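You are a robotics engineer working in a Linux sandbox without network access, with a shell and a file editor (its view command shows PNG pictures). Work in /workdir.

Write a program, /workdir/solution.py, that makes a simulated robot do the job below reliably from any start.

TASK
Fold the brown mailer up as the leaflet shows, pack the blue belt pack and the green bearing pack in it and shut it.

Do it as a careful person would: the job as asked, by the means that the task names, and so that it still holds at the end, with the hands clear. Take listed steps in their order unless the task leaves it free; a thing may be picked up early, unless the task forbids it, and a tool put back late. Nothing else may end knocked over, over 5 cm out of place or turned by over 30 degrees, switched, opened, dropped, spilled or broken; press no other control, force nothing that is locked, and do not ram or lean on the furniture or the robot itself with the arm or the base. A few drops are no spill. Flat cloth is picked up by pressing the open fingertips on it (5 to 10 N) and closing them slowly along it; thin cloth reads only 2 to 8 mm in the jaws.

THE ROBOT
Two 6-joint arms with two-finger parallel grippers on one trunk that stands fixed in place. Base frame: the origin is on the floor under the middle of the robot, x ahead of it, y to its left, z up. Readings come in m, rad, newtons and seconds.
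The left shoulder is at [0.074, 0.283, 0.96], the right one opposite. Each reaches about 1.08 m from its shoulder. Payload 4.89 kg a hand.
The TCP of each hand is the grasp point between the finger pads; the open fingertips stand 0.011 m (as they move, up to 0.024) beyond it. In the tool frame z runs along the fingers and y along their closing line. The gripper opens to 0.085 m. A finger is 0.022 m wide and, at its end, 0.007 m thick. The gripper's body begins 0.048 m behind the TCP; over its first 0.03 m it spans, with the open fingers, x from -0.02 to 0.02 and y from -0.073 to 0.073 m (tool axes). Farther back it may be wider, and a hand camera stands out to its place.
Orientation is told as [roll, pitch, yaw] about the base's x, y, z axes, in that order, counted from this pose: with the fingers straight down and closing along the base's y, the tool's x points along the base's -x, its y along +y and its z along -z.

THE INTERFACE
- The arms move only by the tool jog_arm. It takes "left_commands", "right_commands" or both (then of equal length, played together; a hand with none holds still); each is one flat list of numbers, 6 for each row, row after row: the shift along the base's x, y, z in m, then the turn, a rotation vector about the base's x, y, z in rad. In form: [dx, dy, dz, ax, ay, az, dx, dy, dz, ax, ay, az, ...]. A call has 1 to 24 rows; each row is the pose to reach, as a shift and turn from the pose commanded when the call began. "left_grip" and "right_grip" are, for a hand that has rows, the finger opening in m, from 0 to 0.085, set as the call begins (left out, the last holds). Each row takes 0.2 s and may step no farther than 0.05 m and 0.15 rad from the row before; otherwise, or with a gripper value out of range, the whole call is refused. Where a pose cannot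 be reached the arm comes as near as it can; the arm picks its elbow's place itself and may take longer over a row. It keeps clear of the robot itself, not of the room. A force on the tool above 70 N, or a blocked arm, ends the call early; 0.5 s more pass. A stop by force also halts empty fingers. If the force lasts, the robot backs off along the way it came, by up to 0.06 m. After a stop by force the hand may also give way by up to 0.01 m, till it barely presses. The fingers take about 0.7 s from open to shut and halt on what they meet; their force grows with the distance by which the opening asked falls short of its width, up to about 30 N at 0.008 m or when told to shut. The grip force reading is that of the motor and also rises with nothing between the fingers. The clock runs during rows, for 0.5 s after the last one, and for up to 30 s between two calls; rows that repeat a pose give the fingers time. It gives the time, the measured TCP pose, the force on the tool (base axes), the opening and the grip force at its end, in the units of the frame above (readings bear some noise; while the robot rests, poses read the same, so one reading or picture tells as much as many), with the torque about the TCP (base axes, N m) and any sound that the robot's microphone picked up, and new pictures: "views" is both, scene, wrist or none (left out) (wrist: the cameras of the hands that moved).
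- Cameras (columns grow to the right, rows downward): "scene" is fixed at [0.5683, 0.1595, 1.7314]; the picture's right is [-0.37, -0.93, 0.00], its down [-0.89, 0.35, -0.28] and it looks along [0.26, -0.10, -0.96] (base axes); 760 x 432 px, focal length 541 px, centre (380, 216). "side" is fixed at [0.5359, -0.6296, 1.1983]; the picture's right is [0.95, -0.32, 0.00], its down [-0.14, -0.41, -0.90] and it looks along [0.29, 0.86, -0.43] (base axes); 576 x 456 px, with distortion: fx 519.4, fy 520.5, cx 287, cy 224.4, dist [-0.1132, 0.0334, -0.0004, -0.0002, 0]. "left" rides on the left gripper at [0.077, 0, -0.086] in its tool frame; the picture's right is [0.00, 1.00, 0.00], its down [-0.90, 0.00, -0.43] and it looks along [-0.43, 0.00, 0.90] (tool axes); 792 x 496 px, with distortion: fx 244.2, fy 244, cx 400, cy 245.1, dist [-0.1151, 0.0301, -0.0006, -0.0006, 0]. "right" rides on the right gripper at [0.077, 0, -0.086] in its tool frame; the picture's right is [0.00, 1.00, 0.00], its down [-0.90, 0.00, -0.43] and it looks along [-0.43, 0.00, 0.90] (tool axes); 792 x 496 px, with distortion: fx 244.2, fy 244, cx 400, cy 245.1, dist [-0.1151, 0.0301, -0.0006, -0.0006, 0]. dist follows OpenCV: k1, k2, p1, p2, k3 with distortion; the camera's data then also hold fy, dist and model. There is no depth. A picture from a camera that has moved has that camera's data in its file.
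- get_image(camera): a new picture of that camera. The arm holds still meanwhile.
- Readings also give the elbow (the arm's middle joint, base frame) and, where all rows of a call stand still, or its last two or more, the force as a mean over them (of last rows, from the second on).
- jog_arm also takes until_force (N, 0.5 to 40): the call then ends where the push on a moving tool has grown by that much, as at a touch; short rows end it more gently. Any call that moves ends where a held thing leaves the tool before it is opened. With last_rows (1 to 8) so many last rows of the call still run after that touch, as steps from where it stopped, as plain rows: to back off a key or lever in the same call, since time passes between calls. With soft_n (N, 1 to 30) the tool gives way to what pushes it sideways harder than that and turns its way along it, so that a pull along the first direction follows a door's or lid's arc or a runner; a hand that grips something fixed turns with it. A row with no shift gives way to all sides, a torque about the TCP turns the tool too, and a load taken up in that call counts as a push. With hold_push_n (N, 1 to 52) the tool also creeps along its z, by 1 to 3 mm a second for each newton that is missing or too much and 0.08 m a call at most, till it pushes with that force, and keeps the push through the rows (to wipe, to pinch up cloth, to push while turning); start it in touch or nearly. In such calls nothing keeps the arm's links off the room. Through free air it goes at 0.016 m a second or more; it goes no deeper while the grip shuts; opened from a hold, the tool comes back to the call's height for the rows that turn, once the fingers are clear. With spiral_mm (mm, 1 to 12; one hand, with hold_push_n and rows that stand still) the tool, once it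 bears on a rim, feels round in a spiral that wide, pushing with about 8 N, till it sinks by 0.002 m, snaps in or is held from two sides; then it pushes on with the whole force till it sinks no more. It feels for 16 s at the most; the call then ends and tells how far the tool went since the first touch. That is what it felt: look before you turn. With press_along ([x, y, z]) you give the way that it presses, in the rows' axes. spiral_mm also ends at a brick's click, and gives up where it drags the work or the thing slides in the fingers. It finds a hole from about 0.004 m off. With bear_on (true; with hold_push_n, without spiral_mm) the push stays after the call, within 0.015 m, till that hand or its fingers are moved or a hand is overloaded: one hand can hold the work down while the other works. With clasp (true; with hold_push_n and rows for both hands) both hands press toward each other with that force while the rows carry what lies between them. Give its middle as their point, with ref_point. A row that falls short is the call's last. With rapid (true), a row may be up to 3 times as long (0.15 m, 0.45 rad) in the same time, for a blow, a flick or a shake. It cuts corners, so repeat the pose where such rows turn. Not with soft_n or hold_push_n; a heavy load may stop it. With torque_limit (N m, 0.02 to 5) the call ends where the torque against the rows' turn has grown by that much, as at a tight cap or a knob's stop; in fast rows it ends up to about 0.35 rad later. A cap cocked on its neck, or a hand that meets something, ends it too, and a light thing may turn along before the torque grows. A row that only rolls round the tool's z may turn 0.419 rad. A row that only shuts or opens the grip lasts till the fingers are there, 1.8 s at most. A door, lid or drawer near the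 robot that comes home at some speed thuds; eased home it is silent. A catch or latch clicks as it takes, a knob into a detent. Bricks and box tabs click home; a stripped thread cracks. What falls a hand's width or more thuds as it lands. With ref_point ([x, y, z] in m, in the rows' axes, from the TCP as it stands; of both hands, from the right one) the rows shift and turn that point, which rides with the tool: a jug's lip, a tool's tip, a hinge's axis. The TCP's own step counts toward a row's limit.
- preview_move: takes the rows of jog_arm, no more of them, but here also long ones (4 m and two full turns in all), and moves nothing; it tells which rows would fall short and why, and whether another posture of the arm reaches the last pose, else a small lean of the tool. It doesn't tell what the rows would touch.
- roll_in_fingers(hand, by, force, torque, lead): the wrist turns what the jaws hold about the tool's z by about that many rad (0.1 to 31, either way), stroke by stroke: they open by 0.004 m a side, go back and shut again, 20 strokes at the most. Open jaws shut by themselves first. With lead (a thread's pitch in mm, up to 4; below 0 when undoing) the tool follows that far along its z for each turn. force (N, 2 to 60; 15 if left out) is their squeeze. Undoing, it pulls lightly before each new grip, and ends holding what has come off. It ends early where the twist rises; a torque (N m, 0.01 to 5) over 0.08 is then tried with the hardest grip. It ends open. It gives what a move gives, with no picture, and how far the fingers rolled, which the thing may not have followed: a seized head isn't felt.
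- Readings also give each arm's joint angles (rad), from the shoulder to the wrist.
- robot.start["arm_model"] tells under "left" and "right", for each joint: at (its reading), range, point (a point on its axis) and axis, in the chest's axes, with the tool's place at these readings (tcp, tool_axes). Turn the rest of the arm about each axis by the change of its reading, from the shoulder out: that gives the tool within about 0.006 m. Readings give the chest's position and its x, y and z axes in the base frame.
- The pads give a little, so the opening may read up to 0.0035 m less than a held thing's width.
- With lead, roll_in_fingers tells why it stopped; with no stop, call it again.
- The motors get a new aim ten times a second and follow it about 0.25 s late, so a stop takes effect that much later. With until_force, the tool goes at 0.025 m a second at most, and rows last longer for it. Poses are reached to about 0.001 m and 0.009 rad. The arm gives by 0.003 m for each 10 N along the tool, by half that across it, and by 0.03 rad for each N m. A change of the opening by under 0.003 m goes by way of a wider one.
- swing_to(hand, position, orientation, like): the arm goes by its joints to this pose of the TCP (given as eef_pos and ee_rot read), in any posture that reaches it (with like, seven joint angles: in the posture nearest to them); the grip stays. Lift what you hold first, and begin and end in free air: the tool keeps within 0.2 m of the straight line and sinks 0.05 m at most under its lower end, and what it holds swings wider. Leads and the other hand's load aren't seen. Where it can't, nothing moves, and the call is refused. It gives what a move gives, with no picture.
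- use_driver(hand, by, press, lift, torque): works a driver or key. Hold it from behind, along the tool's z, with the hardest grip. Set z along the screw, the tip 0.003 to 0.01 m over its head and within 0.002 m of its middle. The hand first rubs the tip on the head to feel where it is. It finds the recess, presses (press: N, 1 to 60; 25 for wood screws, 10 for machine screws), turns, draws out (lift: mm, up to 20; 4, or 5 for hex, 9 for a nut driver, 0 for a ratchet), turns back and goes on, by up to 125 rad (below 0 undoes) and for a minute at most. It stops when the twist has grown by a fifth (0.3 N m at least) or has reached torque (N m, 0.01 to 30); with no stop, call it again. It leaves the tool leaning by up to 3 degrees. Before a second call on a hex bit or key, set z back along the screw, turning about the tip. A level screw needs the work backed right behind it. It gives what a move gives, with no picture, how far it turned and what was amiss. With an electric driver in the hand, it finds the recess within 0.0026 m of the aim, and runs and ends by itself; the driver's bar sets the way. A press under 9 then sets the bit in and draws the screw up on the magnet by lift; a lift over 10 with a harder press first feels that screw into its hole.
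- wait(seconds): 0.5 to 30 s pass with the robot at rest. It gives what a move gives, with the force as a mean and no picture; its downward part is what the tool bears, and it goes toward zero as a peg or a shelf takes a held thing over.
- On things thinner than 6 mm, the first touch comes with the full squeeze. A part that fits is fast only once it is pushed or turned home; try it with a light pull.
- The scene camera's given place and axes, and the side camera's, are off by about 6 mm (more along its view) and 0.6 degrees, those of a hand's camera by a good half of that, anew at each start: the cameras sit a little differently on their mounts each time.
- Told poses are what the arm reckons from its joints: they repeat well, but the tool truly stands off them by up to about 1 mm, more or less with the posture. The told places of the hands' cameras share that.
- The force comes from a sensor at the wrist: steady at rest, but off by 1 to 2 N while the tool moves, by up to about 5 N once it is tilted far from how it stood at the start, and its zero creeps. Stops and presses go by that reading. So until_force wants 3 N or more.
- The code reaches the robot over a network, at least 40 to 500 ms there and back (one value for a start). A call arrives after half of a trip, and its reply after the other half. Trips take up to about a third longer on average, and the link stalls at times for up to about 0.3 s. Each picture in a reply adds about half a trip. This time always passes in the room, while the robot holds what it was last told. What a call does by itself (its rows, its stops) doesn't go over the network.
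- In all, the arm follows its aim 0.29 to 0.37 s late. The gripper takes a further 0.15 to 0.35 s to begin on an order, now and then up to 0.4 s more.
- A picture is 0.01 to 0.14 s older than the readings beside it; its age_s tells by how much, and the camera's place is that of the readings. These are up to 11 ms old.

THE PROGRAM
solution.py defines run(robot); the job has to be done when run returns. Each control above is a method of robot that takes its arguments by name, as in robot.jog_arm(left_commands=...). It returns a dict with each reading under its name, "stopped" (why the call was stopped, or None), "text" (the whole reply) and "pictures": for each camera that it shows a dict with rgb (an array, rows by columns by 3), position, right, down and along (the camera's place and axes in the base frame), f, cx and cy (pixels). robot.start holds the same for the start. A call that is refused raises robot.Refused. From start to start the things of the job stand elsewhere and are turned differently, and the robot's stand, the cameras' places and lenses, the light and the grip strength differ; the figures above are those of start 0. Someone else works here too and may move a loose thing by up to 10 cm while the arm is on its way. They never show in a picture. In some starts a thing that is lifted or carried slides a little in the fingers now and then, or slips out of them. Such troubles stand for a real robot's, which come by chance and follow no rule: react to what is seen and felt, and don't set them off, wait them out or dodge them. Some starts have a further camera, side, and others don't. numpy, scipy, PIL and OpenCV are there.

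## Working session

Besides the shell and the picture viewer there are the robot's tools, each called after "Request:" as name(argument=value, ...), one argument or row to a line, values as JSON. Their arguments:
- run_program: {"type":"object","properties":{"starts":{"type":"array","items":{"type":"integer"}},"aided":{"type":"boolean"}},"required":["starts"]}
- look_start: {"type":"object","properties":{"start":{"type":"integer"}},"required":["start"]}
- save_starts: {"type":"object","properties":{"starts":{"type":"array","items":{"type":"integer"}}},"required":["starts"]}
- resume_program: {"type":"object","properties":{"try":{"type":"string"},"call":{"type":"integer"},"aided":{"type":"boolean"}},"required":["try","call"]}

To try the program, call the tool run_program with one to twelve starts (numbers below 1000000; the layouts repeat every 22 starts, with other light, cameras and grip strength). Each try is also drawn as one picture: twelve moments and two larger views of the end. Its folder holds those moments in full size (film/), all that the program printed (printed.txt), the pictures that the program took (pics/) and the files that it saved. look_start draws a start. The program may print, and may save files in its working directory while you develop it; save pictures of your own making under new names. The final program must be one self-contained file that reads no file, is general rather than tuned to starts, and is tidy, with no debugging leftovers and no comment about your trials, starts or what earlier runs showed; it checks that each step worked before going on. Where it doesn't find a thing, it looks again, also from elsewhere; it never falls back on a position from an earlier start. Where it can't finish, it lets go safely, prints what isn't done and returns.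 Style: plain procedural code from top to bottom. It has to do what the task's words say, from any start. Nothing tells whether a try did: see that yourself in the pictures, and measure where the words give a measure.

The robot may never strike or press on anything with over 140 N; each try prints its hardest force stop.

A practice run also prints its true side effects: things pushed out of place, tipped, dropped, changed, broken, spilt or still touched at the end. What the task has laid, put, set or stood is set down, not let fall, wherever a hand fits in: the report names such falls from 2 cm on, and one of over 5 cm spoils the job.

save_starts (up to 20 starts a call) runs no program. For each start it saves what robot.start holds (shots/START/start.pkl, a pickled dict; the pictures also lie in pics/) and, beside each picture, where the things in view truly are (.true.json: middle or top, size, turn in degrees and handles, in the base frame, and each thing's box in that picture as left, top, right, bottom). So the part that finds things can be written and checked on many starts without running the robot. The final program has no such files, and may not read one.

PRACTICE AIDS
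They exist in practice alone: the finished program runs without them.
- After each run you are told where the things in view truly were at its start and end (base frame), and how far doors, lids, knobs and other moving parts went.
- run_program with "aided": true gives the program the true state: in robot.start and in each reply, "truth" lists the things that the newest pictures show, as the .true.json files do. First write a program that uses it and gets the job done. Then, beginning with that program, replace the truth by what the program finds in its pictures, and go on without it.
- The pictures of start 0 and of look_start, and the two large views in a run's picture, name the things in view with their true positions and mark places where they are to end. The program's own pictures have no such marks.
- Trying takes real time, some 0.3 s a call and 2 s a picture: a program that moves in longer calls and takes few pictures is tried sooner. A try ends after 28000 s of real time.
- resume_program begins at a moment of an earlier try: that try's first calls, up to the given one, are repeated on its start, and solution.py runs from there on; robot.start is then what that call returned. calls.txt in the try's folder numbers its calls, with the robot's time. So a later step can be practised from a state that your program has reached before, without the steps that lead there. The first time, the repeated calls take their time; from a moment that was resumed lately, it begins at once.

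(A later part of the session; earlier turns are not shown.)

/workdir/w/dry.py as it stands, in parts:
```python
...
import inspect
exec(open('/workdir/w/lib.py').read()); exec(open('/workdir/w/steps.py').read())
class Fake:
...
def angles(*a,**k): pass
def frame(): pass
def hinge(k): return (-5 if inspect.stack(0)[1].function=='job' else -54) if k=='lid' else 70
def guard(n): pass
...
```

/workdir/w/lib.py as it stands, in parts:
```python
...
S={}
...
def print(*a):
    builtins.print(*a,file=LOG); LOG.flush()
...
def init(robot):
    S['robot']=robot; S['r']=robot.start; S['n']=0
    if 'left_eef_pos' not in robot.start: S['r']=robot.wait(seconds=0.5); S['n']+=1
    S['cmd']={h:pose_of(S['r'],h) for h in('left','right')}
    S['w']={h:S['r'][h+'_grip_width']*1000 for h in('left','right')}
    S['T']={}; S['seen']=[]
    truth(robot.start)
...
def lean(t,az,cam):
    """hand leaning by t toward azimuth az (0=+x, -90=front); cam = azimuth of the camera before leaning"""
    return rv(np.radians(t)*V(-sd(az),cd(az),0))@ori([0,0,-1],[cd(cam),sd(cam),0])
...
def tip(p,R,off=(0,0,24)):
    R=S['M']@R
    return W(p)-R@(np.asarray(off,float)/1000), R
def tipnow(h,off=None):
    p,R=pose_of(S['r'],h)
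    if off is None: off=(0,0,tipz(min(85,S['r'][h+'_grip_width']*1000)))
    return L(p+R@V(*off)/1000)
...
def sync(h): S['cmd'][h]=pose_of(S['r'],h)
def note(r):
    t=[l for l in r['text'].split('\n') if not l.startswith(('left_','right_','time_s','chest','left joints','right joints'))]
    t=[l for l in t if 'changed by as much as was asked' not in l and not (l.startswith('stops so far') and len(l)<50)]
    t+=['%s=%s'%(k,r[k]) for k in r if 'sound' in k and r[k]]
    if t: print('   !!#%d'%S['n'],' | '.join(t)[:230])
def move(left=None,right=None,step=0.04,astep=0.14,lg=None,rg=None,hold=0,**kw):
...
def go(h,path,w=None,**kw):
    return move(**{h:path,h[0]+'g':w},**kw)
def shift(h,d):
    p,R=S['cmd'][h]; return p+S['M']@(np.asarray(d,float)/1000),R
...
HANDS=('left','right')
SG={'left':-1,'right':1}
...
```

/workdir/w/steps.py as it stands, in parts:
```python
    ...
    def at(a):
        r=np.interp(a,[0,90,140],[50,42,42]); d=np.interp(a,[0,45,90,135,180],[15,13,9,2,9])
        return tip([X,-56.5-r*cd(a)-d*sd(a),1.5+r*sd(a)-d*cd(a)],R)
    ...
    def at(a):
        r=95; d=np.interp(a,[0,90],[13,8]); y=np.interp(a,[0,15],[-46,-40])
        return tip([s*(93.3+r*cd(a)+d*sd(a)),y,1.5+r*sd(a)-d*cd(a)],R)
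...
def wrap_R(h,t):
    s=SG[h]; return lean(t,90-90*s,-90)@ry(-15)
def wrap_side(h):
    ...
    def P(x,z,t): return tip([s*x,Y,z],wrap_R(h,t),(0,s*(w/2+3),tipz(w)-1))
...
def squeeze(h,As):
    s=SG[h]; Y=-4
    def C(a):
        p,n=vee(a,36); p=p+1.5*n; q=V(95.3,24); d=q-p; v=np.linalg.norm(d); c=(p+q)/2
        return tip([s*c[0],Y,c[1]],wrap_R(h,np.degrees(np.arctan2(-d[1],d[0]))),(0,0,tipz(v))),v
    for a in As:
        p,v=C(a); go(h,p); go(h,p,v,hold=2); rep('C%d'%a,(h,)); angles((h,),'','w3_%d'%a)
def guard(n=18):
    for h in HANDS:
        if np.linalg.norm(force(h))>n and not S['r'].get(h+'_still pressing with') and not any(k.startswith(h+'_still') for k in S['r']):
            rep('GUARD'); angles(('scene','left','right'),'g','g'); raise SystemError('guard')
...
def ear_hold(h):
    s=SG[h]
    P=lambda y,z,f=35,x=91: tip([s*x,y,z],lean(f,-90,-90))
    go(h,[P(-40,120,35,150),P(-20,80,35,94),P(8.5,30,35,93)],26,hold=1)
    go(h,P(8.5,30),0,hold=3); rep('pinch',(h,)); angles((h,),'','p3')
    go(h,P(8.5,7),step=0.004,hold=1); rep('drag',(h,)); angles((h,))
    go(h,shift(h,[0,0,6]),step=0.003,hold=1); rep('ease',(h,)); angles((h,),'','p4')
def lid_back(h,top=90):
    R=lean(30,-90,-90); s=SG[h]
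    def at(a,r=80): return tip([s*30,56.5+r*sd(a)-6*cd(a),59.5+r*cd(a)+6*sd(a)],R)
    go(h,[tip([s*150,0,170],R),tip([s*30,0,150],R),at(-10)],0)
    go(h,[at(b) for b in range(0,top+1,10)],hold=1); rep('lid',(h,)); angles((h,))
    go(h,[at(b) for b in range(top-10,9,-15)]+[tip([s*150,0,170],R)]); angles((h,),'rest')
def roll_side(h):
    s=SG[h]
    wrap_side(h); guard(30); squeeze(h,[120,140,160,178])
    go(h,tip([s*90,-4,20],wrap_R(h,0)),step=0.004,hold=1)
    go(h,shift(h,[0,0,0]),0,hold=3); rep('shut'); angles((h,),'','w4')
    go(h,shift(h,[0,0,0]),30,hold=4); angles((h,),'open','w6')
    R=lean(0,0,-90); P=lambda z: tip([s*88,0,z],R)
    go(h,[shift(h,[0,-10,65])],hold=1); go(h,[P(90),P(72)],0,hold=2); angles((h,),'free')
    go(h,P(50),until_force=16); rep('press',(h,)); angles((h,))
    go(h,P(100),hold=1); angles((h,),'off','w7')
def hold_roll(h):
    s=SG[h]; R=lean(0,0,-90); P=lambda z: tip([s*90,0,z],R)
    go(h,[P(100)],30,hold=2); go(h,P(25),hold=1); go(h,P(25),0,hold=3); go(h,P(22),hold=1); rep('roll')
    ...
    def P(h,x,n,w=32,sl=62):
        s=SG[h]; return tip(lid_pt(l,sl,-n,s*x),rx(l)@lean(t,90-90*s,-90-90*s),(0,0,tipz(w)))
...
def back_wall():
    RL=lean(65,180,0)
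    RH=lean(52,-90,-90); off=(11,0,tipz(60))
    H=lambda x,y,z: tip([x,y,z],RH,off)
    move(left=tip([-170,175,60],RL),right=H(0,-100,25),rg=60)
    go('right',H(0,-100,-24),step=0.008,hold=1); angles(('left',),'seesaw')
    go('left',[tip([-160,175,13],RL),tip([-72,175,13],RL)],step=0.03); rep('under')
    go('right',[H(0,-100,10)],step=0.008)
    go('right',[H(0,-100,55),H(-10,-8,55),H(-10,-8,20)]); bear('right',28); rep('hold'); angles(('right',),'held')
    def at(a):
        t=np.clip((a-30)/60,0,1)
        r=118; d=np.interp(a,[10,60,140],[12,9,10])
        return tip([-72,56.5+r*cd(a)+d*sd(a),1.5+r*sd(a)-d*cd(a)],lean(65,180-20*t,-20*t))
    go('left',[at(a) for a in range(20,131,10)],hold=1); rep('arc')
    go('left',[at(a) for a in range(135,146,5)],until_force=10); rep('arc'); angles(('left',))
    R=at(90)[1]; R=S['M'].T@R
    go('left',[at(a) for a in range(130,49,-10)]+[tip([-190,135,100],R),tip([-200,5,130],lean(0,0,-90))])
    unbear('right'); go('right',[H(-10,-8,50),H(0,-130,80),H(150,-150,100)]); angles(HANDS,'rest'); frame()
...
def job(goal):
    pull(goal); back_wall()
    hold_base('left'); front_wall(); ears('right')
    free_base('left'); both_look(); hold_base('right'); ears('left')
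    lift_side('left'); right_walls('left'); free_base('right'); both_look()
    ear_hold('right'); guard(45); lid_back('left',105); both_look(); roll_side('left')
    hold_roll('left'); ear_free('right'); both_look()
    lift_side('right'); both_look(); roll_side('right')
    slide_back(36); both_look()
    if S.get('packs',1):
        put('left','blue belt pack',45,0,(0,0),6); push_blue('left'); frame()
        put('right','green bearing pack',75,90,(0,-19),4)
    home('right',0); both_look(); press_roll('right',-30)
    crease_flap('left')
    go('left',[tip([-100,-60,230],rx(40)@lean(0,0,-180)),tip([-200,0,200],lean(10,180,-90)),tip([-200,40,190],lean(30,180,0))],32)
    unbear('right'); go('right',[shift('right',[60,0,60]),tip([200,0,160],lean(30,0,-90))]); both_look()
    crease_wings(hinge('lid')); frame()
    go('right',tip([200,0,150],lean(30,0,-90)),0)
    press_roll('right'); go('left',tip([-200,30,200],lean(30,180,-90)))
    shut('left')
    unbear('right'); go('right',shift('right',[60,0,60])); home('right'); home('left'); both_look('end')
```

```bash
cd /workdir; cat > lg <<'E'
#!/bin/bash
# lg [runglob] [from-line-regex]
d=$(ls -dt /workdir/runs/$1* | head -1); echo $d; cut -c1-240 $d/log.txt | sed -E 's/ (lbe|lfe|rbe|rfe|liw|low|lwt|riw|row|rwt)=(8[6-9]|9[0-4])//g' | sed -n "/${2:-.}/,\$p" | head -${3:-200}; cut -c1-200 $d/printed.txt | tail -3
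E
./lg 033_start11 . 90; grep -E "^(arc|hold)" runs/033_start1/log.txt | head -3
```

```text
/workdir/runs/033_start11
table #3 L[-153.5 72.4 -0.4] F[0.0 0.8 0.2]
table #4 R[153.0 71.7 -0.3] F[0.2 0.3 1.0]
pulled #5 L[-148.5 67.3 -0.2] F[-0.5 0.8 -0.4] R[147.9 66.6 0.1] F[1.3 -0.2 -0.2]
   A  #8 [0, -2, 2] -90.0 0 fw=180
   A seesaw #11 [0, -2, 11] -90.0 20 
under #12 L[-75.1 176.4 15.0] F[-6.4 -0.4 8.1] R[0.1 -93.7 -15.1] F[-0.3 -1.1 -1.8] w60.9
hold #16 L[-74.1 176.4 15.3] F[-2.4 -0.3 -2.2] R[-10.3 0.2 11.0] F[2.0 1.7 25.3] w61.5
   A held #17 [1, -2, 1] -91.0 0 bw=14 LW=35 l=5
arc #18 L[-74.3 -10.0 100.5] F[0.2 1.4 1.3] R[-10.5 0.1 11.0] F[1.8 1.8 27.0] w61.5
arc #19 L[-74.7 -18.0 94.9] F[-0.5 2.9 3.2] R[-10.6 -0.2 11.0] F[2.0 0.8 27.0] w61.5
   A  #20 [0, -2, 1] -91.0 0 bw=132 LW=18
   A rest #25 [0, -2, 1] -91.0 0 bw=68 LW=18
hold #28 L[-30.5 16.0 2.1] F[0.4 -6.3 24.6] w41.2 R[150.9 -140.3 108.5] F[0.5 -0.9 -2.3] w65.5
arc #30 L[-30.6 16.7 2.3] F[0.6 -3.3 23.8] w41.2 R[61.2 -32.6 37.2] F[-0.7 -3.9 -1.0]
   A  #31 [1, 0, 1] -91.0 0 bw=68 fw=126 LW=18
arc #32 L[-30.3 16.8 2.3] F[-0.1 -1.3 23.3] w41.2 R[61.3 -23.1 28.7] F[3.0 -13.9 12.9]
   A  #33 [1, 0, 1] -90.0 0 bw=68 fw=144 lfe=-19 LW=18 rfe=-19
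arc #34 L[-30.2 17.1 2.3] F[-0.6 -3.8 25.8] w41.5 R[60.7 -21.2 29.5] F[0.4 -6.7 1.0]
   A top #35 [0, 1, 1] -90.0 0 bw=68 fw=144 lfe=-23 LW=18 rfe=-23
   A rest #37 [0, 1, 1] -90.0 0 bw=68 fw=82 lfe=-13 LW=18 rfe=-13
ear #39 R[61.0 -35.5 24.7] F[1.8 1.4 0.3]
   A  #40 [0, 0, 1] -90.0 0 bw=68 fw=76 lfe=-13 rfe=157
   A rest #42 [0, 0, 1] -90.0 0 bw=68 fw=76 lfe=-13 LW=18 rfe=85
ear #44 R[60.1 48.7 28.8] F[2.9 0.8 -0.6]
   A  #45 [-2, 3, 1] -88.0 0 bw=67 fw=76 lfe=-13 rbe=153 rfe=85 RW=74
   A rest #47 [-2, 3, 1] -88.0 0 bw=66 fw=76 lfe=-13 rbe=83 rfe=85 RW=45
   A  #51 [-2, 3, 1] -88.0 0 bw=66 fw=76 lfe=-13 LW=18 rbe=83 rfe=85 RW=45
hold #54 L[-197.3 5.6 131.7] F[0.2 0.4 -0.3] w46.1 R[32.4 20.5 2.4] F[4.7 -6.4 24.2] w41.5
ear #56 L[-59.1 -41.6 30.6] F[-1.5 1.2 0.4]
   A  #57 [0, 0, 1] -88.0 0 bw=66 fw=72 lfe=162 rbe=83 rfe=85 RW=45
   A rest #59 [0, 0, 1] -88.0 0 bw=66 fw=72 rbe=83 rfe=85 RW=45
ear #61 L[-59.2 46.6 32.5] F[-3.4 -0.8 -0.3]
   A  #62 [0, 0, 1] -88.0 0 bw=65 fw=72 lbe=158 LW=82 rbe=83 rfe=85
   A rest #64 [0, 1, 1] -88.0 0 bw=63 fw=72 LW=50 rbe=83 rfe=85 RW=45
lift #66 L[-117.7 -40.0 93.5] F[-4.2 0.3 -3.8]
   A  #67 [0, 1, 1] -88.0 0 bw=63 fw=72 liw=4 low=81 lwt=5 rbe=83 rfe=85
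   A rest #69 [0, 1, 1] -88.0 0 bw=63 fw=72 low=40 rbe=83 rfe=85 RW=45
right #71 L[-76.1 68.6 42.6] F[-1.4 9.4 0.9]
   A  #72 [0, -1, 1] -86.0 0 bw=86 fw=72 LW=50 low=40 l=-11 rbe=83 rfe=85 RW=45
   A rest #74 [0, -1, 1] -86.0 0 bw=69 fw=72 LW=50 rbe=83 rfe=85 RW=45
right #76 L[-75.5 -67.2 41.8] F[-2.4 -6.0 -0.1]
   A  #77 [0, 0, 1] -87.0 0 bw=68 fw=92 low=39 rbe=83 rfe=85
   A rest #79 [-1, 0, 1] -87.0 0 bw=68 fw=83 rbe=83 rfe=85 RW=45
   A  #83 [-1, 0, 1] -87.0 0 bw=68 fw=83 LW=50 low=39 rbe=83 rfe=85 RW=45
pinch #85 R[90.8 8.8 29.7] F[-0.2 -0.1 -2.1] w3.2
   A  #86 [-1, -1, 1] -86.0 0 bw=68 fw=83 RW=45
drag #87 R[89.4 8.3 17.1] F[-0.2 -4.9 16.7] w3.2
   A  #88 [-1, 4, 2] -87.0 0 bw=82 fw=90 RW=45
ease #89 R[89.9 8.6 16.7] F[-0.9 -1.8 4.8] w3.2
   A  #90 [0, 3, 2] -87.0 0 bw=82 fw=90 RW=45
lid #92 L[-29.6 136.7 51.4] F[-2.8 -0.9 1.2]
   A  #93 [-1, 4, 2] -87.0 0 bw=82 fw=90 LW=50 l=-95 RW=45
   A rest #95 [0, 4, 2] -87.0 0 bw=82 fw=90 LW=50 l=-54 RW=45
   A  #97 [0, 4, 2] -87.0 0 bw=82 fw=90 LW=50 l=-54 RW=45
over #99 L[-81.7 -3.8 46.2] F[-4.8 -1.2 1.7] w59.2 R[91.0 5.0 16.5] F[-1.4 -1.1 4.7] w3.2
   A  #100 [0, 0, 1] -87.0 0 bw=82 fw=90 liw=14 lwt=71
C100 #102 L[-73.2 -3.5 42.1] F[-2.8 -0.4 1.7] w56.0
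   A  #103 [0, 0, 1] -87.0 0 bw=82 fw=91 liw=24 lwt=72
C120 #105 L[-74.7 -4.1 34.8] F[-1.7 -1.5 -0.7] w46.4
   A  #106 [0, 0, 1] -87.0 0 bw=82 fw=91 liw=46 lwt=74
C140 #108 L[-78.6 -3.9 29.6] F[-1.9 -0.2 -1.0] w35.7
   A  #109 [0, 0, 1] -87.0 0 bw=82 fw=91 liw=57 lwt=82
C160 #111 L[-83.3 -3.4 25.3] F[-1.8 0.4 -0.7] w23.5
   A  #112 [0, 0, 2] -87.0 0 bw=83 fw=91 liw=77 lwt=82
C178 #114 L[-88.8 -3.9 24.2] F[-0.8 1.4 1.7] w13.9
   A  #115 [-1, 0, 1] -87.0 0 bw=83 fw=91 liw=103 lwt=70
shut #117 L[-90.5 -3.8 21.9] F[-3.4 0.4 6.2] w9.3 R[91.0 5.1 16.0] F[-1.6 -0.3 4.3] w3.2
   A  #118 [0, 0, 1] -87.0 0 bw=83 fw=91 liw=110 lwt=70
   A open #120 [0, 0, 2] -87.0 0 bw=83 fw=91 liw=109 lwt=70
   A free #123 [0, 0, 2] -87.0 0 bw=82 fw=91 liw=109 LW=50 lwt=70
press #124 L[-87.3 -0.1 62.6] F[-0.3 -0.1 3.4]
   A  #125 [0, 0, 1] -87.0 0 bw=82 fw=91 liw=109 LW=50 lwt=70
   A off #127 [0, 0, 2] -87.0 0 bw=82 fw=91 liw=109 LW=50 lwt=69
   off left 23
   off left 22
   off left 25
roll #131 L[-94.3 2.3 47.7] F[-16.2 -9.3 57.5] w41.2 R[91.2 4.6 16.9] F[0.4 1.0 -2.5] w2.9
   A  #135 [3, 2, 3] -87.0 1 bw=84 fw=92 liw=-35 LW=50 low=44 lwt=145 l=-53 rfe=85
lift #137 R[118.0 -39.0 96.4] F[0.7 -0.7 -3.1]
   A  #138 [33, -1, 62] -87.0 40 bw=63 fw=80 lbe=71 lfe=74 liw=-25 low=40 lwt=115 rbe=82 rfe=85
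   A rest #140 [55, -2, 2] -87.0 0 bw=62 fw=80 lbe=71 lfe=74 liw=-25 LW=50 lwt=115 rfe=85
   A  #142 [55, -2, 2] -87.0 0 bw=62 fw=80 lbe=71 lfe=74 liw=-25 LW=50 lwt=115 rfe=85
over #144 L[-148.1 1.0 25.1] F[-2.4 0.5 11.4] w2.9 R[81.6 -3.2 47.8] F[1.5 2.1 -1.9] w59.2
   A  #145 [0, 0, 2] -87.0 0 bw=62 fw=80 lbe=71 lfe=74 liw=-24 lwt=115 rbe=82 rfe=85
C100 #147 R[73.8 -4.0 44.0] F[1.1 1.1 -1.4] w56.0
   A  #148 [0, 0, 2] -87.0 0 bw=62 fw=80 lbe=71 lfe=74 liw=-24 lwt=115 rbe=82
C120 #150 R[75.5 -3.2 37.3] F[1.2 1.4 -1.2] w46.1
   A  #151 [0, 0, 2] -87.0 0 bw=62 fw=80 lbe=71 lfe=74 liw=-24 lwt=115 rbe=82 rfe=85
C140 #153 R[78.9 -3.5 32.0] F[0.6 0.8 -1.2] w35.1
   A  #154 [1, 0, 2] -87.0 0 bw=62 fw=80 lbe=71 lfe=74 liw=-24 lwt=114 rbe=82
    if 'out of reach' in r['text'] or 'thud' in r['text']: rep('BAD'); raise SystemError('reach or thud')
                                                                       ^^^^^^^^^^^^^^^^^^^^^^^^^^^^^^^^^^
SystemError: reach or thud
hold #16 L[-72.1 175.0 12.6] F[-0.9 0.6 -0.7] R[-10.8 0.1 11.2] F[1.2 3.6 23.6] w60.8
arc #18 L[-72.2 -11.7 98.2] F[-0.6 1.3 1.2] R[-10.9 -0.0 10.8] F[1.0 2.9 27.0] w61.1
arc #19 L[-72.4 -18.6 92.8] F[0.0 3.8 3.3] R[-11.1 -0.3 11.1] F[1.0 2.6 26.1] w61.1
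```

```bash
cd /workdir
python3 - <<'E'
import re
s=open('w/steps.py').read()
def rep(a,b):
    global s
    assert s.count(a)==1,(a,s.count(a)); s=s.replace(a,b)
rep("RL=lean(65,180,0)","RL=lean(63,180,0)")
rep("move(left=tip([-170,175,60],RL),right=H(0,-100,25),rg=60)","move(left=tip([-175,175,67],RL),right=H(0,-100,25),rg=60)")
rep("go('left',[tip([-160,175,13],RL),tip([-72,175,13],RL)],step=0.03)","go('left',[tip([-150,175,42],RL),tip([-72,175,14],RL)],step=0.02)")
rep("lean(65,180-20*t,-20*t)","lean(63,180-20*t,-20*t)")
rep("go('left',[at(a) for a in range(135,146,5)],until_force=10)","go('left',[at(a) for a in (135,140,143,146)],hold=2)")
rep("""    go(h,P(8.5,7),step=0.004,hold=1); rep('drag',(h,)); angles((h,))
    go(h,shift(h,[0,0,6]),step=0.003,hold=1)""","""    go(h,P(8.5,-3),step=0.004,hold=2); rep('drag',(h,)); angles((h,))
    go(h,P(8.5,tipnow(h,(0,0,24))[2]-1),step=0.003,hold=1)""")
rep("go(h,P(50),until_force=16); rep('press',(h,)); angles((h,))","go(h,P(50),until_force=5); go(h,shift(h,[0,0,0]),hold=7,hold_push_n=30); sync(h); rep('press',(h,)); ok='click' in S['r']['text']; angles((h,))")
rep("    go(h,P(100),hold=1); angles((h,),'off','w7')\n","    go(h,P(100),hold=1); angles((h,),'off','w7')\n    if not ok: raise SystemExit('no click')\n")
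open('w/steps.py','w').write(s)
E
cat > w/r.py <<'E'
def run(robot):
    init(robot); frame(); S['packs']=0
    try: job((0.642,float(np.clip(S['o'][1],.1,.17)),-90))
    except (SystemError,SystemExit) as e: print('FAILED',e)
E
./mk
```

```text
(no output)
```

Request:
run_program(
  starts=[1,3,11],
  aided=true,
)

```text
start 1: the program ran to its end; ended at 206 s after 130 calls; force stops 0; side effects: mailer right front ear is still touched; mailer right back ear is still touched; picture: runs/034_start1/film.png
truly, at the start (base frame, m): brown mailer middle [0.741, 0.135, 0.741], turned -93.0 degrees; blue belt pack middle [0.956, 0.346, 0.748], turned -83.0 degrees; brown mailer inside top [0.745, 0.135, 0.743], turned -93.0 degrees; green bearing pack middle [0.829, -0.112, 0.748], turned -158.0 degrees; brown mailer left front ear middle [0.664, 0.255, 0.741], turned to -0.0 degrees (shut 90.0, open 0.0); brown mailer left inner wall middle [0.752, 0.322, 0.741], turned to 0.0 degrees (shut 90.0, open 0.0); brown mailer left wall top middle [0.75, 0.29, 0.741], turned to 0.0 degrees (shut 90.0, open 0.0); brown mailer left outer wall middle [0.748, 0.258, 0.741], turned to -0.0 degrees (shut 90.0, open 0.0); brown mailer front wall middle [0.656, 0.14, 0.741], turned to 0.0 degrees (shut 90.0, open 0.0); brown mailer right inner wall middle [0.731, -0.051, 0.741], turned to 0.0 degrees (shut 90.0, open 0.0); brown mailer left back ear middle [0.832, 0.245, 0.741], turned to 0.0 degrees (shut 90.0, open 0.0); purple dusting nozzle middle [0.902, -0.355, 0.779], turned -90.0 degrees; green cloth middle [0.738, -0.449, 0.755], its own corners [[0.784, -0.405, 0.741], [0.672, -0.436, 0.741], [0.655, -0.507, 0.741], [0.863, -0.476, 0.741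]], 30% lying open; brown mailer right wall top middle [0.733, -0.019, 0.741], turned to 0.0 degrees (shut 90.0, open 0.0); brown mailer right outer wall middle [0.734, 0.013, 0.741], turned to -0.0 degrees (shut 90.0, open 0.0); brown mailer right front ear middle [0.651, 0.025, 0.741], turned to -0.0 degrees (shut 90.0, open 0.0)
truly, at the end (base frame, m): brown mailer middle [0.643, 0.135, 0.742], turned -87.0 degrees; blue belt pack middle [0.956, 0.346, 0.748], turned -83.0 degrees; brown mailer inside top [0.647, 0.136, 0.743], turned -87.0 degrees; green bearing pack middle [0.829, -0.112, 0.748], turned -158.0 degrees; brown mailer right front ear middle [0.617, 0.044, 0.769], turned to 89.8 degrees (shut 90.0, open 0.0); brown mailer right back ear middle [0.681, 0.047, 0.77], turned to 89.9 degrees (shut 90.0, open 0.0); brown mailer right outer wall middle [0.649, 0.013, 0.742], turned to 0.5 degrees (shut 90.0, open 0.0); brown mailer left wall top middle [0.639, 0.225, 0.799], turned to 93.7 degrees (shut 90.0, open 0.0); brown mailer right wall top middle [0.651, -0.019, 0.742], turned to 0.0 degrees (shut 90.0, open 0.0); brown mailer left inner wall middle [0.639, 0.222, 0.771], turned to 85.6 degrees (shut 90.0, open 0.0); brown mailer left outer wall middle [0.639, 0.229, 0.771], turned to 89.5 degrees (shut 90.0, open 0.0); brown mailer left back ear middle [0.672, 0.227, 0.77], turned to 89.5 degrees (shut 90.0, open 0.0); brown mailer left front ear middle [0.608, 0.224, 0.769], turned to 89.5 degrees (shut 90.0, open 0.0); brown mailer left lid wing middle [0.735, 0.236, 0.844], turned to 49.0 degrees (shut 90.0, open 0.0); brown mailer front wall middle [0.588, 0.133, 0.77], turned to 91.3 degrees (shut 90.0, open 0.0); brown mailer right inner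 wall middle [0.652, -0.051, 0.742], turned to -0.0 degrees (shut 90.0, open 0.0)
truly, parts that move: brown mailer left front ear turns from 90 (shut) to 0 (open) degrees: -0 at the start, -20.7 to 160.3 on the way, 89.5 at the end; brown mailer left inner wall turns from 90 (shut) to 0 (open) degrees: 0 at the start, 0 to 108.9 on the way, 85.6 at the end; brown mailer left wall top turns from 90 (shut) to 0 (open) degrees: 0 at the start, 0 to 98.2 on the way, 93.7 at the end; brown mailer left outer wall turns from 90 (shut) to 0 (open) degrees: -0 at the start, -0 to 90.1 on the way, 89.5 at the end; brown mailer front wall turns from 90 (shut) to 0 (open) degrees: 0 at the start, -1 to 142.5 on the way, 91.3 at the end; brown mailer right inner wall turns from 90 (shut) to 0 (open) degrees: 0 at the start, 0 to 0 on the way, -0 at the end; brown mailer left back ear turns from 90 (shut) to 0 (open) degrees: 0 at the start, -16.6 to 158.6 on the way, 89.5 at the end; brown mailer right wall top turns from 90 (shut) to 0 (open) degrees: 0 at the start, 0 to 0 on the way, 0 at the end

start 3: the program ran to its end; ended at 219 s after 130 calls; force stops 0; side effects: mailer right front ear is still touched; mailer right back ear is still touched; picture: runs/034_start3/film.png
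truly, at the start (base frame, m): brown mailer middle [0.745, 0.05, 0.741], turned -90.0 degrees; blue belt pack middle [0.836, 0.354, 0.748], turned -87.0 degrees; brown mailer inside top [0.749, 0.05, 0.743], turned -90.0 degrees; green bearing pack middle [0.858, -0.163, 0.748], turned -85.0 degrees; green cloth middle [0.738, -0.399, 0.755], its own corners [[0.784, -0.355, 0.741], [0.672, -0.386, 0.741], [0.655, -0.457, 0.741], [0.863, -0.426, 0.741]], 30% lying open; brown mailer left inner wall middle [0.745, 0.236, 0.741], turned to 0.0 degrees (shut 90.0, open 0.0); brown mailer right inner wall middle [0.746, -0.137, 0.741], turned to 0.0 degrees (shut 90.0, open 0.0); brown mailer left wall top middle [0.745, 0.205, 0.741], turned to 0.0 degrees (shut 90.0, open 0.0); brown mailer right wall top middle [0.746, -0.105, 0.741], turned to 0.0 degrees (shut 90.0, open 0.0); purple dusting nozzle middle [0.902, -0.305, 0.779], turned -90.0 degrees; brown mailer left outer wall middle [0.745, 0.172, 0.741], turned to -0.0 degrees (shut 90.0, open 0.0); brown mailer right front ear middle [0.661, -0.065, 0.741], turned to -0.0 degrees (shut 90.0, open 0.0); brown mailer left front ear middle [0.661, 0.164, 0.741], turned to -0.0 degrees (shut 90.0, open 0.0); brown mailer right outer wall middle [0.746, -0.073, 0.741], turned to -0.0 degrees (shut 90.0, open 0.0); white narrow nozzle middle [0.902, -0.395, 0.782], turned -90.0 degrees; brown mailer left back ear middle [0.829, 0.165, 0.741], turned to 0.0 degrees (shut 90.0, open 0.0)
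truly, at the end (base frame, m): brown mailer middle [0.645, 0.101, 0.742], turned -87.0 degrees; blue belt pack middle [0.836, 0.354, 0.748], turned -87.0 degrees; brown mailer inside top [0.649, 0.101, 0.743], turned -87.0 degrees; green bearing pack middle [0.858, -0.163, 0.748], turned -85.0 degrees; brown mailer right front ear middle [0.619, 0.01, 0.769], turned to 90.1 degrees (shut 90.0, open 0.0); brown mailer right back ear middle [0.68, 0.013, 0.769], turned to 90.0 degrees (shut 90.0, open 0.0); brown mailer right outer wall middle [0.651, -0.021, 0.742], turned to 0.6 degrees (shut 90.0, open 0.0); brown mailer left wall top middle [0.641, 0.191, 0.801], turned to 69.6 degrees (shut 90.0, open 0.0); brown mailer right wall top middle [0.653, -0.054, 0.742], turned to -0.0 degrees (shut 90.0, open 0.0); brown mailer left inner wall middle [0.641, 0.187, 0.774], turned to 108.8 degrees (shut 90.0, open 0.0); brown mailer left outer wall middle [0.64, 0.194, 0.771], turned to 89.9 degrees (shut 90.0, open 0.0); brown mailer left back ear middle [0.672, 0.193, 0.769], turned to 89.5 degrees (shut 90.0, open 0.0); brown mailer left front ear middle [0.61, 0.189, 0.769], turned to 89.5 degrees (shut 90.0, open 0.0); brown mailer left lid wing middle [0.733, 0.202, 0.844], turned to 46.7 degrees (shut 90.0, open 0.0); brown mailer front wall middle [0.589, 0.098, 0.77], turned to 91.2 degrees (shut 90.0, open 0.0); brown mailer right inner wall middle [0.654, -0.085, 0.742], turned to -0.0 degrees (shut 90.0, open 0.0)
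truly, parts that move: brown mailer left inner wall turns from 90 (shut) to 0 (open) degrees: 0 at the start, 0 to 111.6 on the way, 108.8 at the end; brown mailer right inner wall turns from 90 (shut) to 0 (open) degrees: 0 at the start, 0 to 0 on the way, -0 at the end; brown mailer left wall top turns from 90 (shut) to 0 (open) degrees: 0 at the start, 0 to 96.4 on the way, 69.6 at the end; brown mailer right wall top turns from 90 (shut) to 0 (open) degrees: 0 at the start, 0 to 0 on the way, -0 at the end; brown mailer left outer wall turns from 90 (shut) to 0 (open) degrees: -0 at the start, -0 to 90.2 on the way, 89.9 at the end; brown mailer right front ear turns from 90 (shut) to 0 (open) degrees: -0 at the start, -16.7 to 157.5 on the way, 90.1 at the end; brown mailer left front ear turns from 90 (shut) to 0 (open) degrees: -0 at the start, -16.7 to 161.6 on the way, 89.5 at the end; brown mailer right outer wall turns from 90 (shut) to 0 (open) degrees: -0 at the start, -0 to 0.6 on the way, 0.6 at the end

start 11: the program ran to its end; ended at 264 s after 130 calls; force stops 0; side effects: mailer right front ear is still touched; mailer right back ear is still touched; picture: runs/034_start11/film.png
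truly, at the start (base frame, m): brown mailer middle [0.759, 0.139, 0.741], turned -90.0 degrees; blue belt pack middle [0.844, 0.421, 0.748], turned -76.0 degrees; brown mailer inside top [0.763, 0.139, 0.743], turned -90.0 degrees; green bearing pack middle [0.917, -0.093, 0.748], turned -117.0 degrees; brown mailer right front ear middle [0.675, 0.024, 0.741], turned to -0.0 degrees (shut 90.0, open 0.0); brown mailer right inner wall middle [0.759, -0.048, 0.741], turned to 0.0 degrees (shut 90.0, open 0.0); brown mailer right wall top middle [0.759, -0.016, 0.741], turned to 0.0 degrees (shut 90.0, open 0.0); brown mailer left front ear middle [0.675, 0.254, 0.741], turned to -0.0 degrees (shut 90.0, open 0.0); brown mailer right outer wall middle [0.759, 0.016, 0.741], turned to -0.0 degrees (shut 90.0, open 0.0); green cloth middle [0.738, -0.349, 0.755], its own corners [[0.784, -0.305, 0.741], [0.672, -0.336, 0.741], [0.655, -0.407, 0.741], [0.863, -0.376, 0.741]], 30% lying open; brown mailer front wall middle [0.674, 0.139, 0.741], turned to 0.0 degrees (shut 90.0, open 0.0); brown mailer left inner wall middle [0.759, 0.326, 0.741], turned to 0.0 degrees (shut 90.0, open 0.0); brown mailer left wall top middle [0.759, 0.294, 0.741], turned to 0.0 degrees (shut 90.0, open 0.0); brown mailer left outer wall middle [0.759, 0.261, 0.741], turned to -0.0 degrees (shut 90.0, open 0.0); brown mailer right back ear middle [0.843, 0.024, 0.741], turned to 0.0 degrees (shut 90.0, open 0.0); purple dusting nozzle middle [0.902, -0.255, 0.779], turned -90.0 degrees
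truly, at the end (base frame, m): brown mailer middle [0.643, 0.139, 0.741], turned -89.0 degrees; blue belt pack middle [0.844, 0.421, 0.748], turned -76.0 degrees; brown mailer inside top [0.647, 0.139, 0.743], turned -89.0 degrees; green bearing pack middle [0.917, -0.093, 0.748], turned -117.0 degrees; brown mailer right front ear middle [0.615, 0.048, 0.769], turned to 89.7 degrees (shut 90.0, open 0.0); brown mailer right back ear middle [0.677, 0.05, 0.769], turned to 89.8 degrees (shut 90.0, open 0.0); brown mailer right outer wall middle [0.646, 0.016, 0.742], turned to 0.5 degrees (shut 90.0, open 0.0); brown mailer left inner wall middle [0.641, 0.243, 0.803], turned to 64.9 degrees (shut 90.0, open 0.0); brown mailer right wall top middle [0.647, -0.016, 0.742], turned to 0.0 degrees (shut 90.0, open 0.0); brown mailer left wall top middle [0.64, 0.269, 0.79], turned to 43.1 degrees (shut 90.0, open 0.0); brown mailer left back ear middle [0.672, 0.231, 0.769], turned to 87.6 degrees (shut 90.0, open 0.0); brown mailer left front ear middle [0.61, 0.228, 0.769], turned to 89.5 degrees (shut 90.0, open 0.0); brown mailer left outer wall middle [0.64, 0.251, 0.764], turned to 50.1 degrees (shut 90.0, open 0.0); brown mailer left lid wing middle [0.735, 0.239, 0.842], turned to 43.0 degrees (shut 90.0, open 0.0); brown mailer front wall middle [0.587, 0.137, 0.77], turned to 91.2 degrees (shut 90.0, open 0.0); brown mailer right inner wall middle [0.648, -0.048, 0.742], turned to -0.0 degrees (shut 90.0, open 0.0)
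truly, parts that move: brown mailer right front ear turns from 90 (shut) to 0 (open) degrees: -0 at the start, -22.3 to 156.1 on the way, 89.7 at the end; brown mailer right inner wall turns from 90 (shut) to 0 (open) degrees: 0 at the start, 0 to 0 on the way, -0 at the end; brown mailer right wall top turns from 90 (shut) to 0 (open) degrees: 0 at the start, 0 to 0.1 on the way, 0 at the end; brown mailer left front ear turns from 90 (shut) to 0 (open) degrees: -0 at the start, -22.3 to 160.6 on the way, 89.5 at the end; brown mailer right outer wall turns from 90 (shut) to 0 (open) degrees: -0 at the start, -0 to 0.5 on the way, 0.5 at the end; brown mailer front wall turns from 90 (shut) to 0 (open) degrees: 0 at the start, -0.9 to 143.1 on the way, 91.2 at the end; brown mailer left inner wall turns from 90 (shut) to 0 (open) degrees: 0 at the start, 0 to 110.9 on the way, 64.9 at the end; brown mailer left wall top turns from 90 (shut) to 0 (open) degrees: 0 at the start, 0 to 74.6 on the way, 43.1 at the end
```

```bash
cd /workdir; for s in 1 3 11; do tail -2 runs/034_start$s/log.txt | cut -c1-200; done; ./lg 034_start1/ . 150 | grep -vE "^(ear|lift|right|hold|table|C1)"
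```

```text
   A off #130 [0, -1, 1] -87.0 0 bw=87 fw=91 lbe=90 lfe=90 liw=86 LW=49 low=90 lwt=94 rbe=90 rfe=90
FAILED no click
   A off #130 [-1, -1, 2] -87.0 0 bw=91 fw=91 lbe=90 lfe=90 liw=109 LW=47 low=90 lwt=70 rbe=90 rfe=90
FAILED no click
   A off #130 [-1, -1, 1] -89.0 0 bw=91 fw=91 lbe=88 lfe=90 liw=65 LW=43 low=50 lwt=43 rbe=90 rfe=90
FAILED no click
/workdir/runs/034_start1/filmcut: /workdir/runs/034_start1/film/log.txt: No such file or directory
cut: /workdir/runs/034_start1/film/printed.txt: No such file or directory
```

```bash
cd /workdir; cat > lg <<'E'
#!/bin/bash
# lg run_start [from-regex] [lines]
d=/workdir/runs/$1; [ -z "$1" ] && d=$(ls -dt /workdir/runs/* | head -1); echo $d; cut -c1-240 $d/log.txt | sed -E 's/ (lbe|lfe|rbe|rfe|low|row)=(8[0-9]|9[0-4])//g; s/ (LW|RW)=(4|5)[0-9]//g' | sed -n "/${2:-.}/,\$p" | head -${3:-200}; cut -c1-200 $d/printed.txt | tail -3
E
for s in 1 3 11; do ./lg 034_start$s '^right' | grep -vE "^(ear|lift|right|hold|table|C1|lid)"; done
```

```text
/workdir/runs/034_start1
   A  #72 [0, -1, 1] -86.0 0 bw=87 fw=68 low=37 l=-12
   A rest #74 [0, -1, 1] -86.0 0 bw=71 fw=68
   A  #77 [0, 1, 1] -87.0 0 bw=70 fw=92 low=35
   A rest #79 [0, 1, 1] -87.0 0 bw=70 fw=79
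   A  #83 [0, 1, 1] -87.0 0 bw=70 fw=79 low=35
pinch #85 R[91.5 8.1 30.0] F[-0.8 -0.1 3.0] w3.1
   A  #86 [-2, -2, 1] -86.0 0 bw=70 fw=79
drag #87 R[89.5 5.8 12.2] F[0.3 -9.0 32.6] w3.1
   A  #88 [-2, -1, 2] -86.0 0 bw=88 fw=92
ease #89 R[91.4 8.0 12.3] F[-1.7 0.4 4.9] w3.1
   A  #90 [0, 1, 2] -86.0 1 bw=88 fw=92
   A  #93 [1, 3, 2] -88.0 1 bw=88 fw=92 l=-99
   A rest #95 [1, 3, 2] -87.0 1 bw=88 fw=92 l=-54
   A  #97 [1, 3, 2] -87.0 1 bw=88 fw=92 l=-54
over #99 L[-81.4 -3.3 46.7] F[-2.1 -0.0 5.1] w58.8 R[90.3 5.5 11.9] F[1.7 0.3 3.0] w3.1
   A  #100 [1, 0, 2] -87.0 0 bw=88 fw=92 liw=15 lwt=70
   A  #103 [1, 0, 1] -87.0 0 bw=88 fw=92 liw=22 lwt=77
   A  #106 [1, 0, 1] -87.0 0 bw=88 fw=91 liw=31 lwt=87
   A  #109 [1, 0, 2] -87.0 0 bw=88 fw=91 liw=49 lwt=91
   !!#110 stopped in row 2 (left hand): the held thing left the tool; the commanded pose is now the measured one
   A  #113 [1, 0, 2] -88.0 0 bw=88 fw=91 liw=61 lwt=98
   !!#114 stopped in row 2 (left hand): the held thing left the tool; the commanded pose is now the measured one
   A  #117 [-2, 0, 1] -88.0 0 bw=87 fw=91 liw=86 lwt=81
shut #119 L[-91.5 -2.9 26.3] F[-2.5 -3.7 16.5] w9.1 R[89.2 4.5 12.5] F[-0.2 1.3 2.5] w3.1
   A  #120 [0, 0, 2] -88.0 0 bw=87 fw=91 liw=109 lwt=71
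   A open #122 [0, 0, 2] -87.0 0 bw=87 fw=91 liw=100 lwt=79
   A free #125 [0, 0, 1] -87.0 0 bw=87 fw=91 liw=100 lwt=80
   !!#126 heard: click, click
press #127 L[-87.6 1.2 59.4] F[0.2 -6.6 31.6]
   A  #128 [0, -1, 2] -87.0 0 bw=87 fw=91 liw=86 lwt=95
   A off #130 [0, -1, 1] -87.0 0 bw=87 fw=91 liw=86 lwt=94
FAILED no click
/workdir/runs/034_start3
   A  #72 [0, -1, 1] -87.0 0 bw=86 fw=69 low=38 l=-11
   A rest #74 [0, -1, 1] -86.0 0 bw=72 fw=69
   A  #77 [0, 1, 1] -87.0 0 bw=72 fw=92 low=37
   A rest #79 [0, 1, 1] -87.0 0 bw=72 fw=80
   A  #83 [0, 1, 1] -87.0 0 bw=71 fw=80 low=37
pinch #85 R[90.1 8.5 30.2] F[0.6 -0.3 0.0] w3.2
   A  #86 [-2, -1, 2] -87.0 0 bw=71 fw=80
drag #87 R[89.1 8.1 10.3] F[-0.7 -5.6 27.7] w2.8
   A  #88 [-1, 4, 2] -87.0 0 bw=92 fw=92
ease #89 R[89.5 8.3 10.4] F[-0.8 -1.6 3.2] w2.8
   A  #90 [0, 4, 2] -87.0 0 bw=92 fw=92
   A  #93 [0, 6, 1] -88.0 0 bw=92 fw=92 l=-105
   A rest #95 [1, 5, 2] -87.0 0 bw=92 fw=92 l=-58
   A  #97 [1, 5, 2] -87.0 0 bw=92 fw=92 l=-58
over #99 L[-80.9 -3.9 46.5] F[-2.4 -0.7 2.7] w59.2 R[90.4 3.2 10.4] F[0.0 0.3 3.2] w2.8
   A  #100 [0, 0, 1] -87.0 0 bw=92 fw=92 liw=18 lwt=68
   A  #103 [0, 0, 1] -87.0 0 bw=92 fw=92 liw=25 lwt=76
   !!#104 stopped in row 2 (left hand): the held thing left the tool; the commanded pose is now the measured one
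   A  #107 [0, 0, 1] -87.0 0 bw=91 fw=91 liw=34 lwt=86
   A  #110 [0, 0, 1] -87.0 0 bw=91 fw=91 liw=54 lwt=85
   A  #113 [0, 0, 2] -87.0 0 bw=91 fw=91 liw=67 lwt=94
   !!#114 stopped in row 2 (left hand): the held thing left the tool; the commanded pose is now the measured one
   A  #117 [-3, -1, 1] -87.0 0 bw=91 fw=91 liw=87 lwt=80
shut #119 L[-91.4 -3.5 26.0] F[-0.8 -3.2 16.1] w9.2 R[89.2 3.0 11.3] F[-1.1 0.3 -0.2] w2.8
   A  #120 [-1, 0, 1] -87.0 0 bw=91 fw=91 liw=112 lwt=68
   A open #122 [-1, -1, 2] -87.0 0 bw=91 fw=91 liw=109 lwt=69
   A free #125 [-1, -1, 2] -87.0 0 bw=91 fw=91 liw=109 lwt=69
press #127 L[-88.5 -0.2 62.0] F[-3.2 -6.4 30.1]
   A  #128 [-1, -1, 1] -87.0 0 bw=91 fw=91 liw=108 lwt=70
   A off #130 [-1, -1, 2] -87.0 0 bw=91 fw=91 liw=109 lwt=70
FAILED no click
/workdir/runs/034_start11
   A  #72 [0, -1, 1] -88.0 0 bw=86 fw=72 low=39 l=-11
   A rest #74 [0, -1, 1] -88.0 0 bw=77 fw=72
   A  #77 [-1, 1, 1] -88.0 0 bw=76 fw=92 low=38
   A rest #79 [-1, 1, 1] -88.0 0 bw=76 fw=82
   A  #83 [-1, 0, 1] -88.0 0 bw=76 fw=83 low=38
pinch #85 R[91.5 8.8 29.8] F[-0.6 0.3 -1.8] w3.2
   A  #86 [0, 0, 2] -88.0 0 bw=76 fw=82
drag #87 R[89.7 8.1 14.2] F[2.8 -7.6 29.8] w2.9
   A  #88 [-1, 4, 1] -89.0 0 bw=92 fw=92
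ease #89 R[90.5 8.7 14.5] F[-0.3 -1.5 0.4] w3.2
   A  #90 [0, 4, 2] -88.0 1 bw=92 fw=92
   A  #93 [0, 6, 2] -89.0 1 bw=92 fw=92 l=-104
   A rest #95 [1, 5, 2] -89.0 0 bw=92 fw=92 l=-59
   A  #97 [1, 5, 2] -89.0 0 bw=92 fw=92 l=-59
over #99 L[-82.1 -2.9 47.3] F[-4.7 -1.2 1.6] w59.2 R[90.1 4.6 14.0] F[0.2 -0.3 0.0] w2.9
   A  #100 [0, 0, 2] -88.0 0 bw=92 fw=92 liw=14 lwt=70
   A  #103 [0, -1, 1] -88.0 0 bw=92 fw=92 liw=21 lwt=72
   A  #106 [0, -1, 1] -88.0 0 bw=92 fw=91 liw=48 lwt=72
   A  #109 [-1, -1, 1] -89.0 0 bw=91 fw=91 liw=66 lwt=73
   A  #112 [-1, -1, 2] -89.0 0 bw=91 fw=91 liw=87 lwt=75
   !!#113 stopped in row 2 (left hand): the held thing left the tool; the commanded pose is now the measured one
   A  #116 [-1, 0, 2] -89.0 0 bw=91 fw=91 liw=107 lwt=69
   !!#117 stopped in row 3 (left hand): the held thing left the tool; the commanded pose is now the measured one
shut #119 L[-90.5 -3.8 20.4] F[-2.7 0.1 1.5] w9.3 R[89.7 4.3 14.8] F[0.9 0.1 -2.4] w3.2
   A  #120 [-1, 0, 2] -89.0 0 bw=91 fw=91 liw=111 lwt=69
   A open #122 [-1, 0, 2] -89.0 0 bw=91 fw=91 liw=99 lwt=65
   A free #125 [-1, -1, 2] -88.0 0 bw=91 fw=91 liw=65 low=52 lwt=43
press #127 L[-87.3 0.6 59.9] F[-2.1 -8.6 32.0]
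   A  #128 [-1, -1, 1] -89.0 0 bw=91 fw=91 liw=78 low=50 lwt=43
   A off #130 [-1, -1, 1] -89.0 0 bw=91 fw=91 liw=65 low=50 lwt=43
FAILED no click
```

```bash
cd /workdir
python3 - <<'E'
import re
s=open('w/steps.py').read()
def rep(a,b):
    global s
    assert s.count(a)==1,(a,s.count(a)); s=s.replace(a,b)
rep("""    go(h,P(8.5,tipnow(h,(0,0,24))[2]-1),step=0.003,hold=1)""","""    ease(h)
def ease(h):
    s=SG[h]; P=lambda y,z,f=35,x=91: tip([s*x,y,z],lean(f,-90,-90))
    go(h,P(8.5,tipnow(h,(0,0,24))[2]+1.5),step=0.003,hold=1)""")
s=re.sub(r'def roll_side\(.*?(?=\ndef )','''def roll_side(h):
    s=SG[h]; S['clicks']=0
    wrap_side(h); guard(30); squeeze(h,[120,140,160,172])
    Q=lambda z: tip([s*89.5,-4,z],wrap_R(h,0))
    go(h,Q(26),step=0.004,hold=1); rep('Q',(h,)); angles((h,))
    go(h,Q(8),7,step=0.002,hold=1); rep('shut'); angles((h,),'','w4')
    go(h,Q(6),30,step=0.001,hold=2); angles((h,),'open','w6')
    R=lean(0,0,-90); P=lambda z: tip([s*88,0,z],R)
    go(h,[shift(h,[0,-10,80])],hold=1); go(h,[P(90),P(72)],0,hold=2); angles((h,),'free')
    go(h,P(50),until_force=5); go(h,shift(h,[0,0,0]),hold=5,hold_push_n=25); sync(h); rep('press',(h,)); angles((h,))
    go(h,P(100),hold=1); angles((h,),'off','w7')
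    if not S['clicks']: raise SystemExit('no click')''',s,count=1,flags=re.S)
rep("""    ear_hold('right'); guard(45); lid_back('left',105)""","""    ear_hold('right'); job2()
def job2():
    guard(45); lid_back('left',105)""")
open('w/steps.py','w').write(s)
s=open('w/lib.py').read()
rep("def note(r):\n","def note(r):\n    S['clicks']=S.get('clicks',0)+r['text'].count('click')\n")
open('w/lib.py','w').write(s)
E
sed -i "s/=='job' else/[:3]=='job' else/" w/dry.py
cat > w/r.py <<'E'
def run(robot):
    init(robot); angles(HANDS); frame(); S['packs']=0
    try: ease('right'); job2()
    except (SystemError,SystemExit) as e: print('FAILED',e)
E
./mk
```

```text
(no output)
```

Request:
resume_program(
  try="034_start11",
  call=87,
  aided=true,
)

```text
start 11: the program ran to its end; ended at 265 s after 44 calls; force stops 0; side effects: mailer right front ear is still touched; mailer right back ear is still touched; picture: runs/035_start11/film.png
truly, at the start (base frame, m): brown mailer middle [0.759, 0.139, 0.741], turned -90.0 degrees; blue belt pack middle [0.844, 0.421, 0.748], turned -76.0 degrees; brown mailer inside top [0.763, 0.139, 0.743], turned -90.0 degrees; green bearing pack middle [0.917, -0.093, 0.748], turned -117.0 degrees; brown mailer right front ear middle [0.675, 0.024, 0.741], turned to -0.0 degrees (shut 90.0, open 0.0); brown mailer right inner wall middle [0.759, -0.048, 0.741], turned to 0.0 degrees (shut 90.0, open 0.0); brown mailer right wall top middle [0.759, -0.016, 0.741], turned to 0.0 degrees (shut 90.0, open 0.0); brown mailer left front ear middle [0.675, 0.254, 0.741], turned to -0.0 degrees (shut 90.0, open 0.0); brown mailer right outer wall middle [0.759, 0.016, 0.741], turned to -0.0 degrees (shut 90.0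, open 0.0); green cloth middle [0.738, -0.349, 0.755], its own corners [[0.784, -0.305, 0.741], [0.672, -0.336, 0.741], [0.655, -0.407, 0.741], [0.863, -0.376, 0.741]], 30% lying open; brown mailer front wall middle [0.674, 0.139, 0.741], turned to 0.0 degrees (shut 90.0, open 0.0); brown mailer left inner wall middle [0.759, 0.326, 0.741], turned to 0.0 degrees (shut 90.0, open 0.0); brown mailer left wall top middle [0.759, 0.294, 0.741], turned to 0.0 degrees (shut 90.0, open 0.0); brown mailer left outer wall middle [0.759, 0.261, 0.741], turned to -0.0 degrees (shut 90.0, open 0.0); brown mailer right back ear middle [0.843, 0.024, 0.741], turned to 0.0 degrees (shut 90.0, open 0.0); purple dusting nozzle middle [0.902, -0.255, 0.779], turned -90.0 degrees
truly, at the end (base frame, m): brown mailer middle [0.647, 0.14, 0.742], turned -89.0 degrees; blue belt pack middle [0.844, 0.421, 0.748], turned -76.0 degrees; brown mailer inside top [0.651, 0.14, 0.743], turned -89.0 degrees; green bearing pack middle [0.917, -0.093, 0.748], turned -117.0 degrees; brown mailer right front ear middle [0.618, 0.049, 0.769], turned to 89.7 degrees (shut 90.0, open 0.0); brown mailer right back ear middle [0.68, 0.051, 0.769], turned to 89.7 degrees (shut 90.0, open 0.0); brown mailer right outer wall middle [0.65, 0.018, 0.742], turned to 0.9 degrees (shut 90.0, open 0.0); brown mailer left inner wall middle [0.644, 0.245, 0.804], turned to 64.1 degrees (shut 90.0, open 0.0); brown mailer right wall top middle [0.651, -0.015, 0.742], turned to 0.0 degrees (shut 90.0, open 0.0); brown mailer left wall top middle [0.644, 0.271, 0.789], turned to 42.1 degrees (shut 90.0, open 0.0); brown mailer left front ear middle [0.614, 0.229, 0.769], turned to 89.2 degrees (shut 90.0, open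 0.0); brown mailer left back ear middle [0.676, 0.232, 0.769], turned to 87.8 degrees (shut 90.0, open 0.0); brown mailer left outer wall middle [0.644, 0.252, 0.764], turned to 49.5 degrees (shut 90.0, open 0.0); brown mailer left lid wing middle [0.738, 0.24, 0.843], turned to 43.0 degrees (shut 90.0, open 0.0); brown mailer right inner wall middle [0.652, -0.047, 0.743], turned to -0.0 degrees (shut 90.0, open 0.0); brown mailer front wall middle [0.591, 0.139, 0.77], turned to 91.5 degrees (shut 90.0, open 0.0)
truly, parts that move: brown mailer right front ear turns from 90 (shut) to 0 (open) degrees: -0 at the start, -22.3 to 156.1 on the way, 89.7 at the end; brown mailer right inner wall turns from 90 (shut) to 0 (open) degrees: 0 at the start, 0 to 0 on the way, -0 at the end; brown mailer right wall top turns from 90 (shut) to 0 (open) degrees: 0 at the start, 0 to 0.1 on the way, 0 at the end; brown mailer left front ear turns from 90 (shut) to 0 (open) degrees: -0 at the start, -22.3 to 160.6 on the way, 89.2 at the end; brown mailer right outer wall turns from 90 (shut) to 0 (open) degrees: -0 at the start, -0 to 0.9 on the way, 0.9 at the end; brown mailer front wall turns from 90 (shut) to 0 (open) degrees: 0 at the start, -0.9 to 143.1 on the way, 91.5 at the end; brown mailer left inner wall turns from 90 (shut) to 0 (open) degrees: 0 at the start, 0 to 110.7 on the way, 64.1 at the end; brown mailer left wall top turns from 90 (shut) to 0 (open) degrees: 0 at the start, 0 to 73.3 on the way, 42.1 at the end
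```

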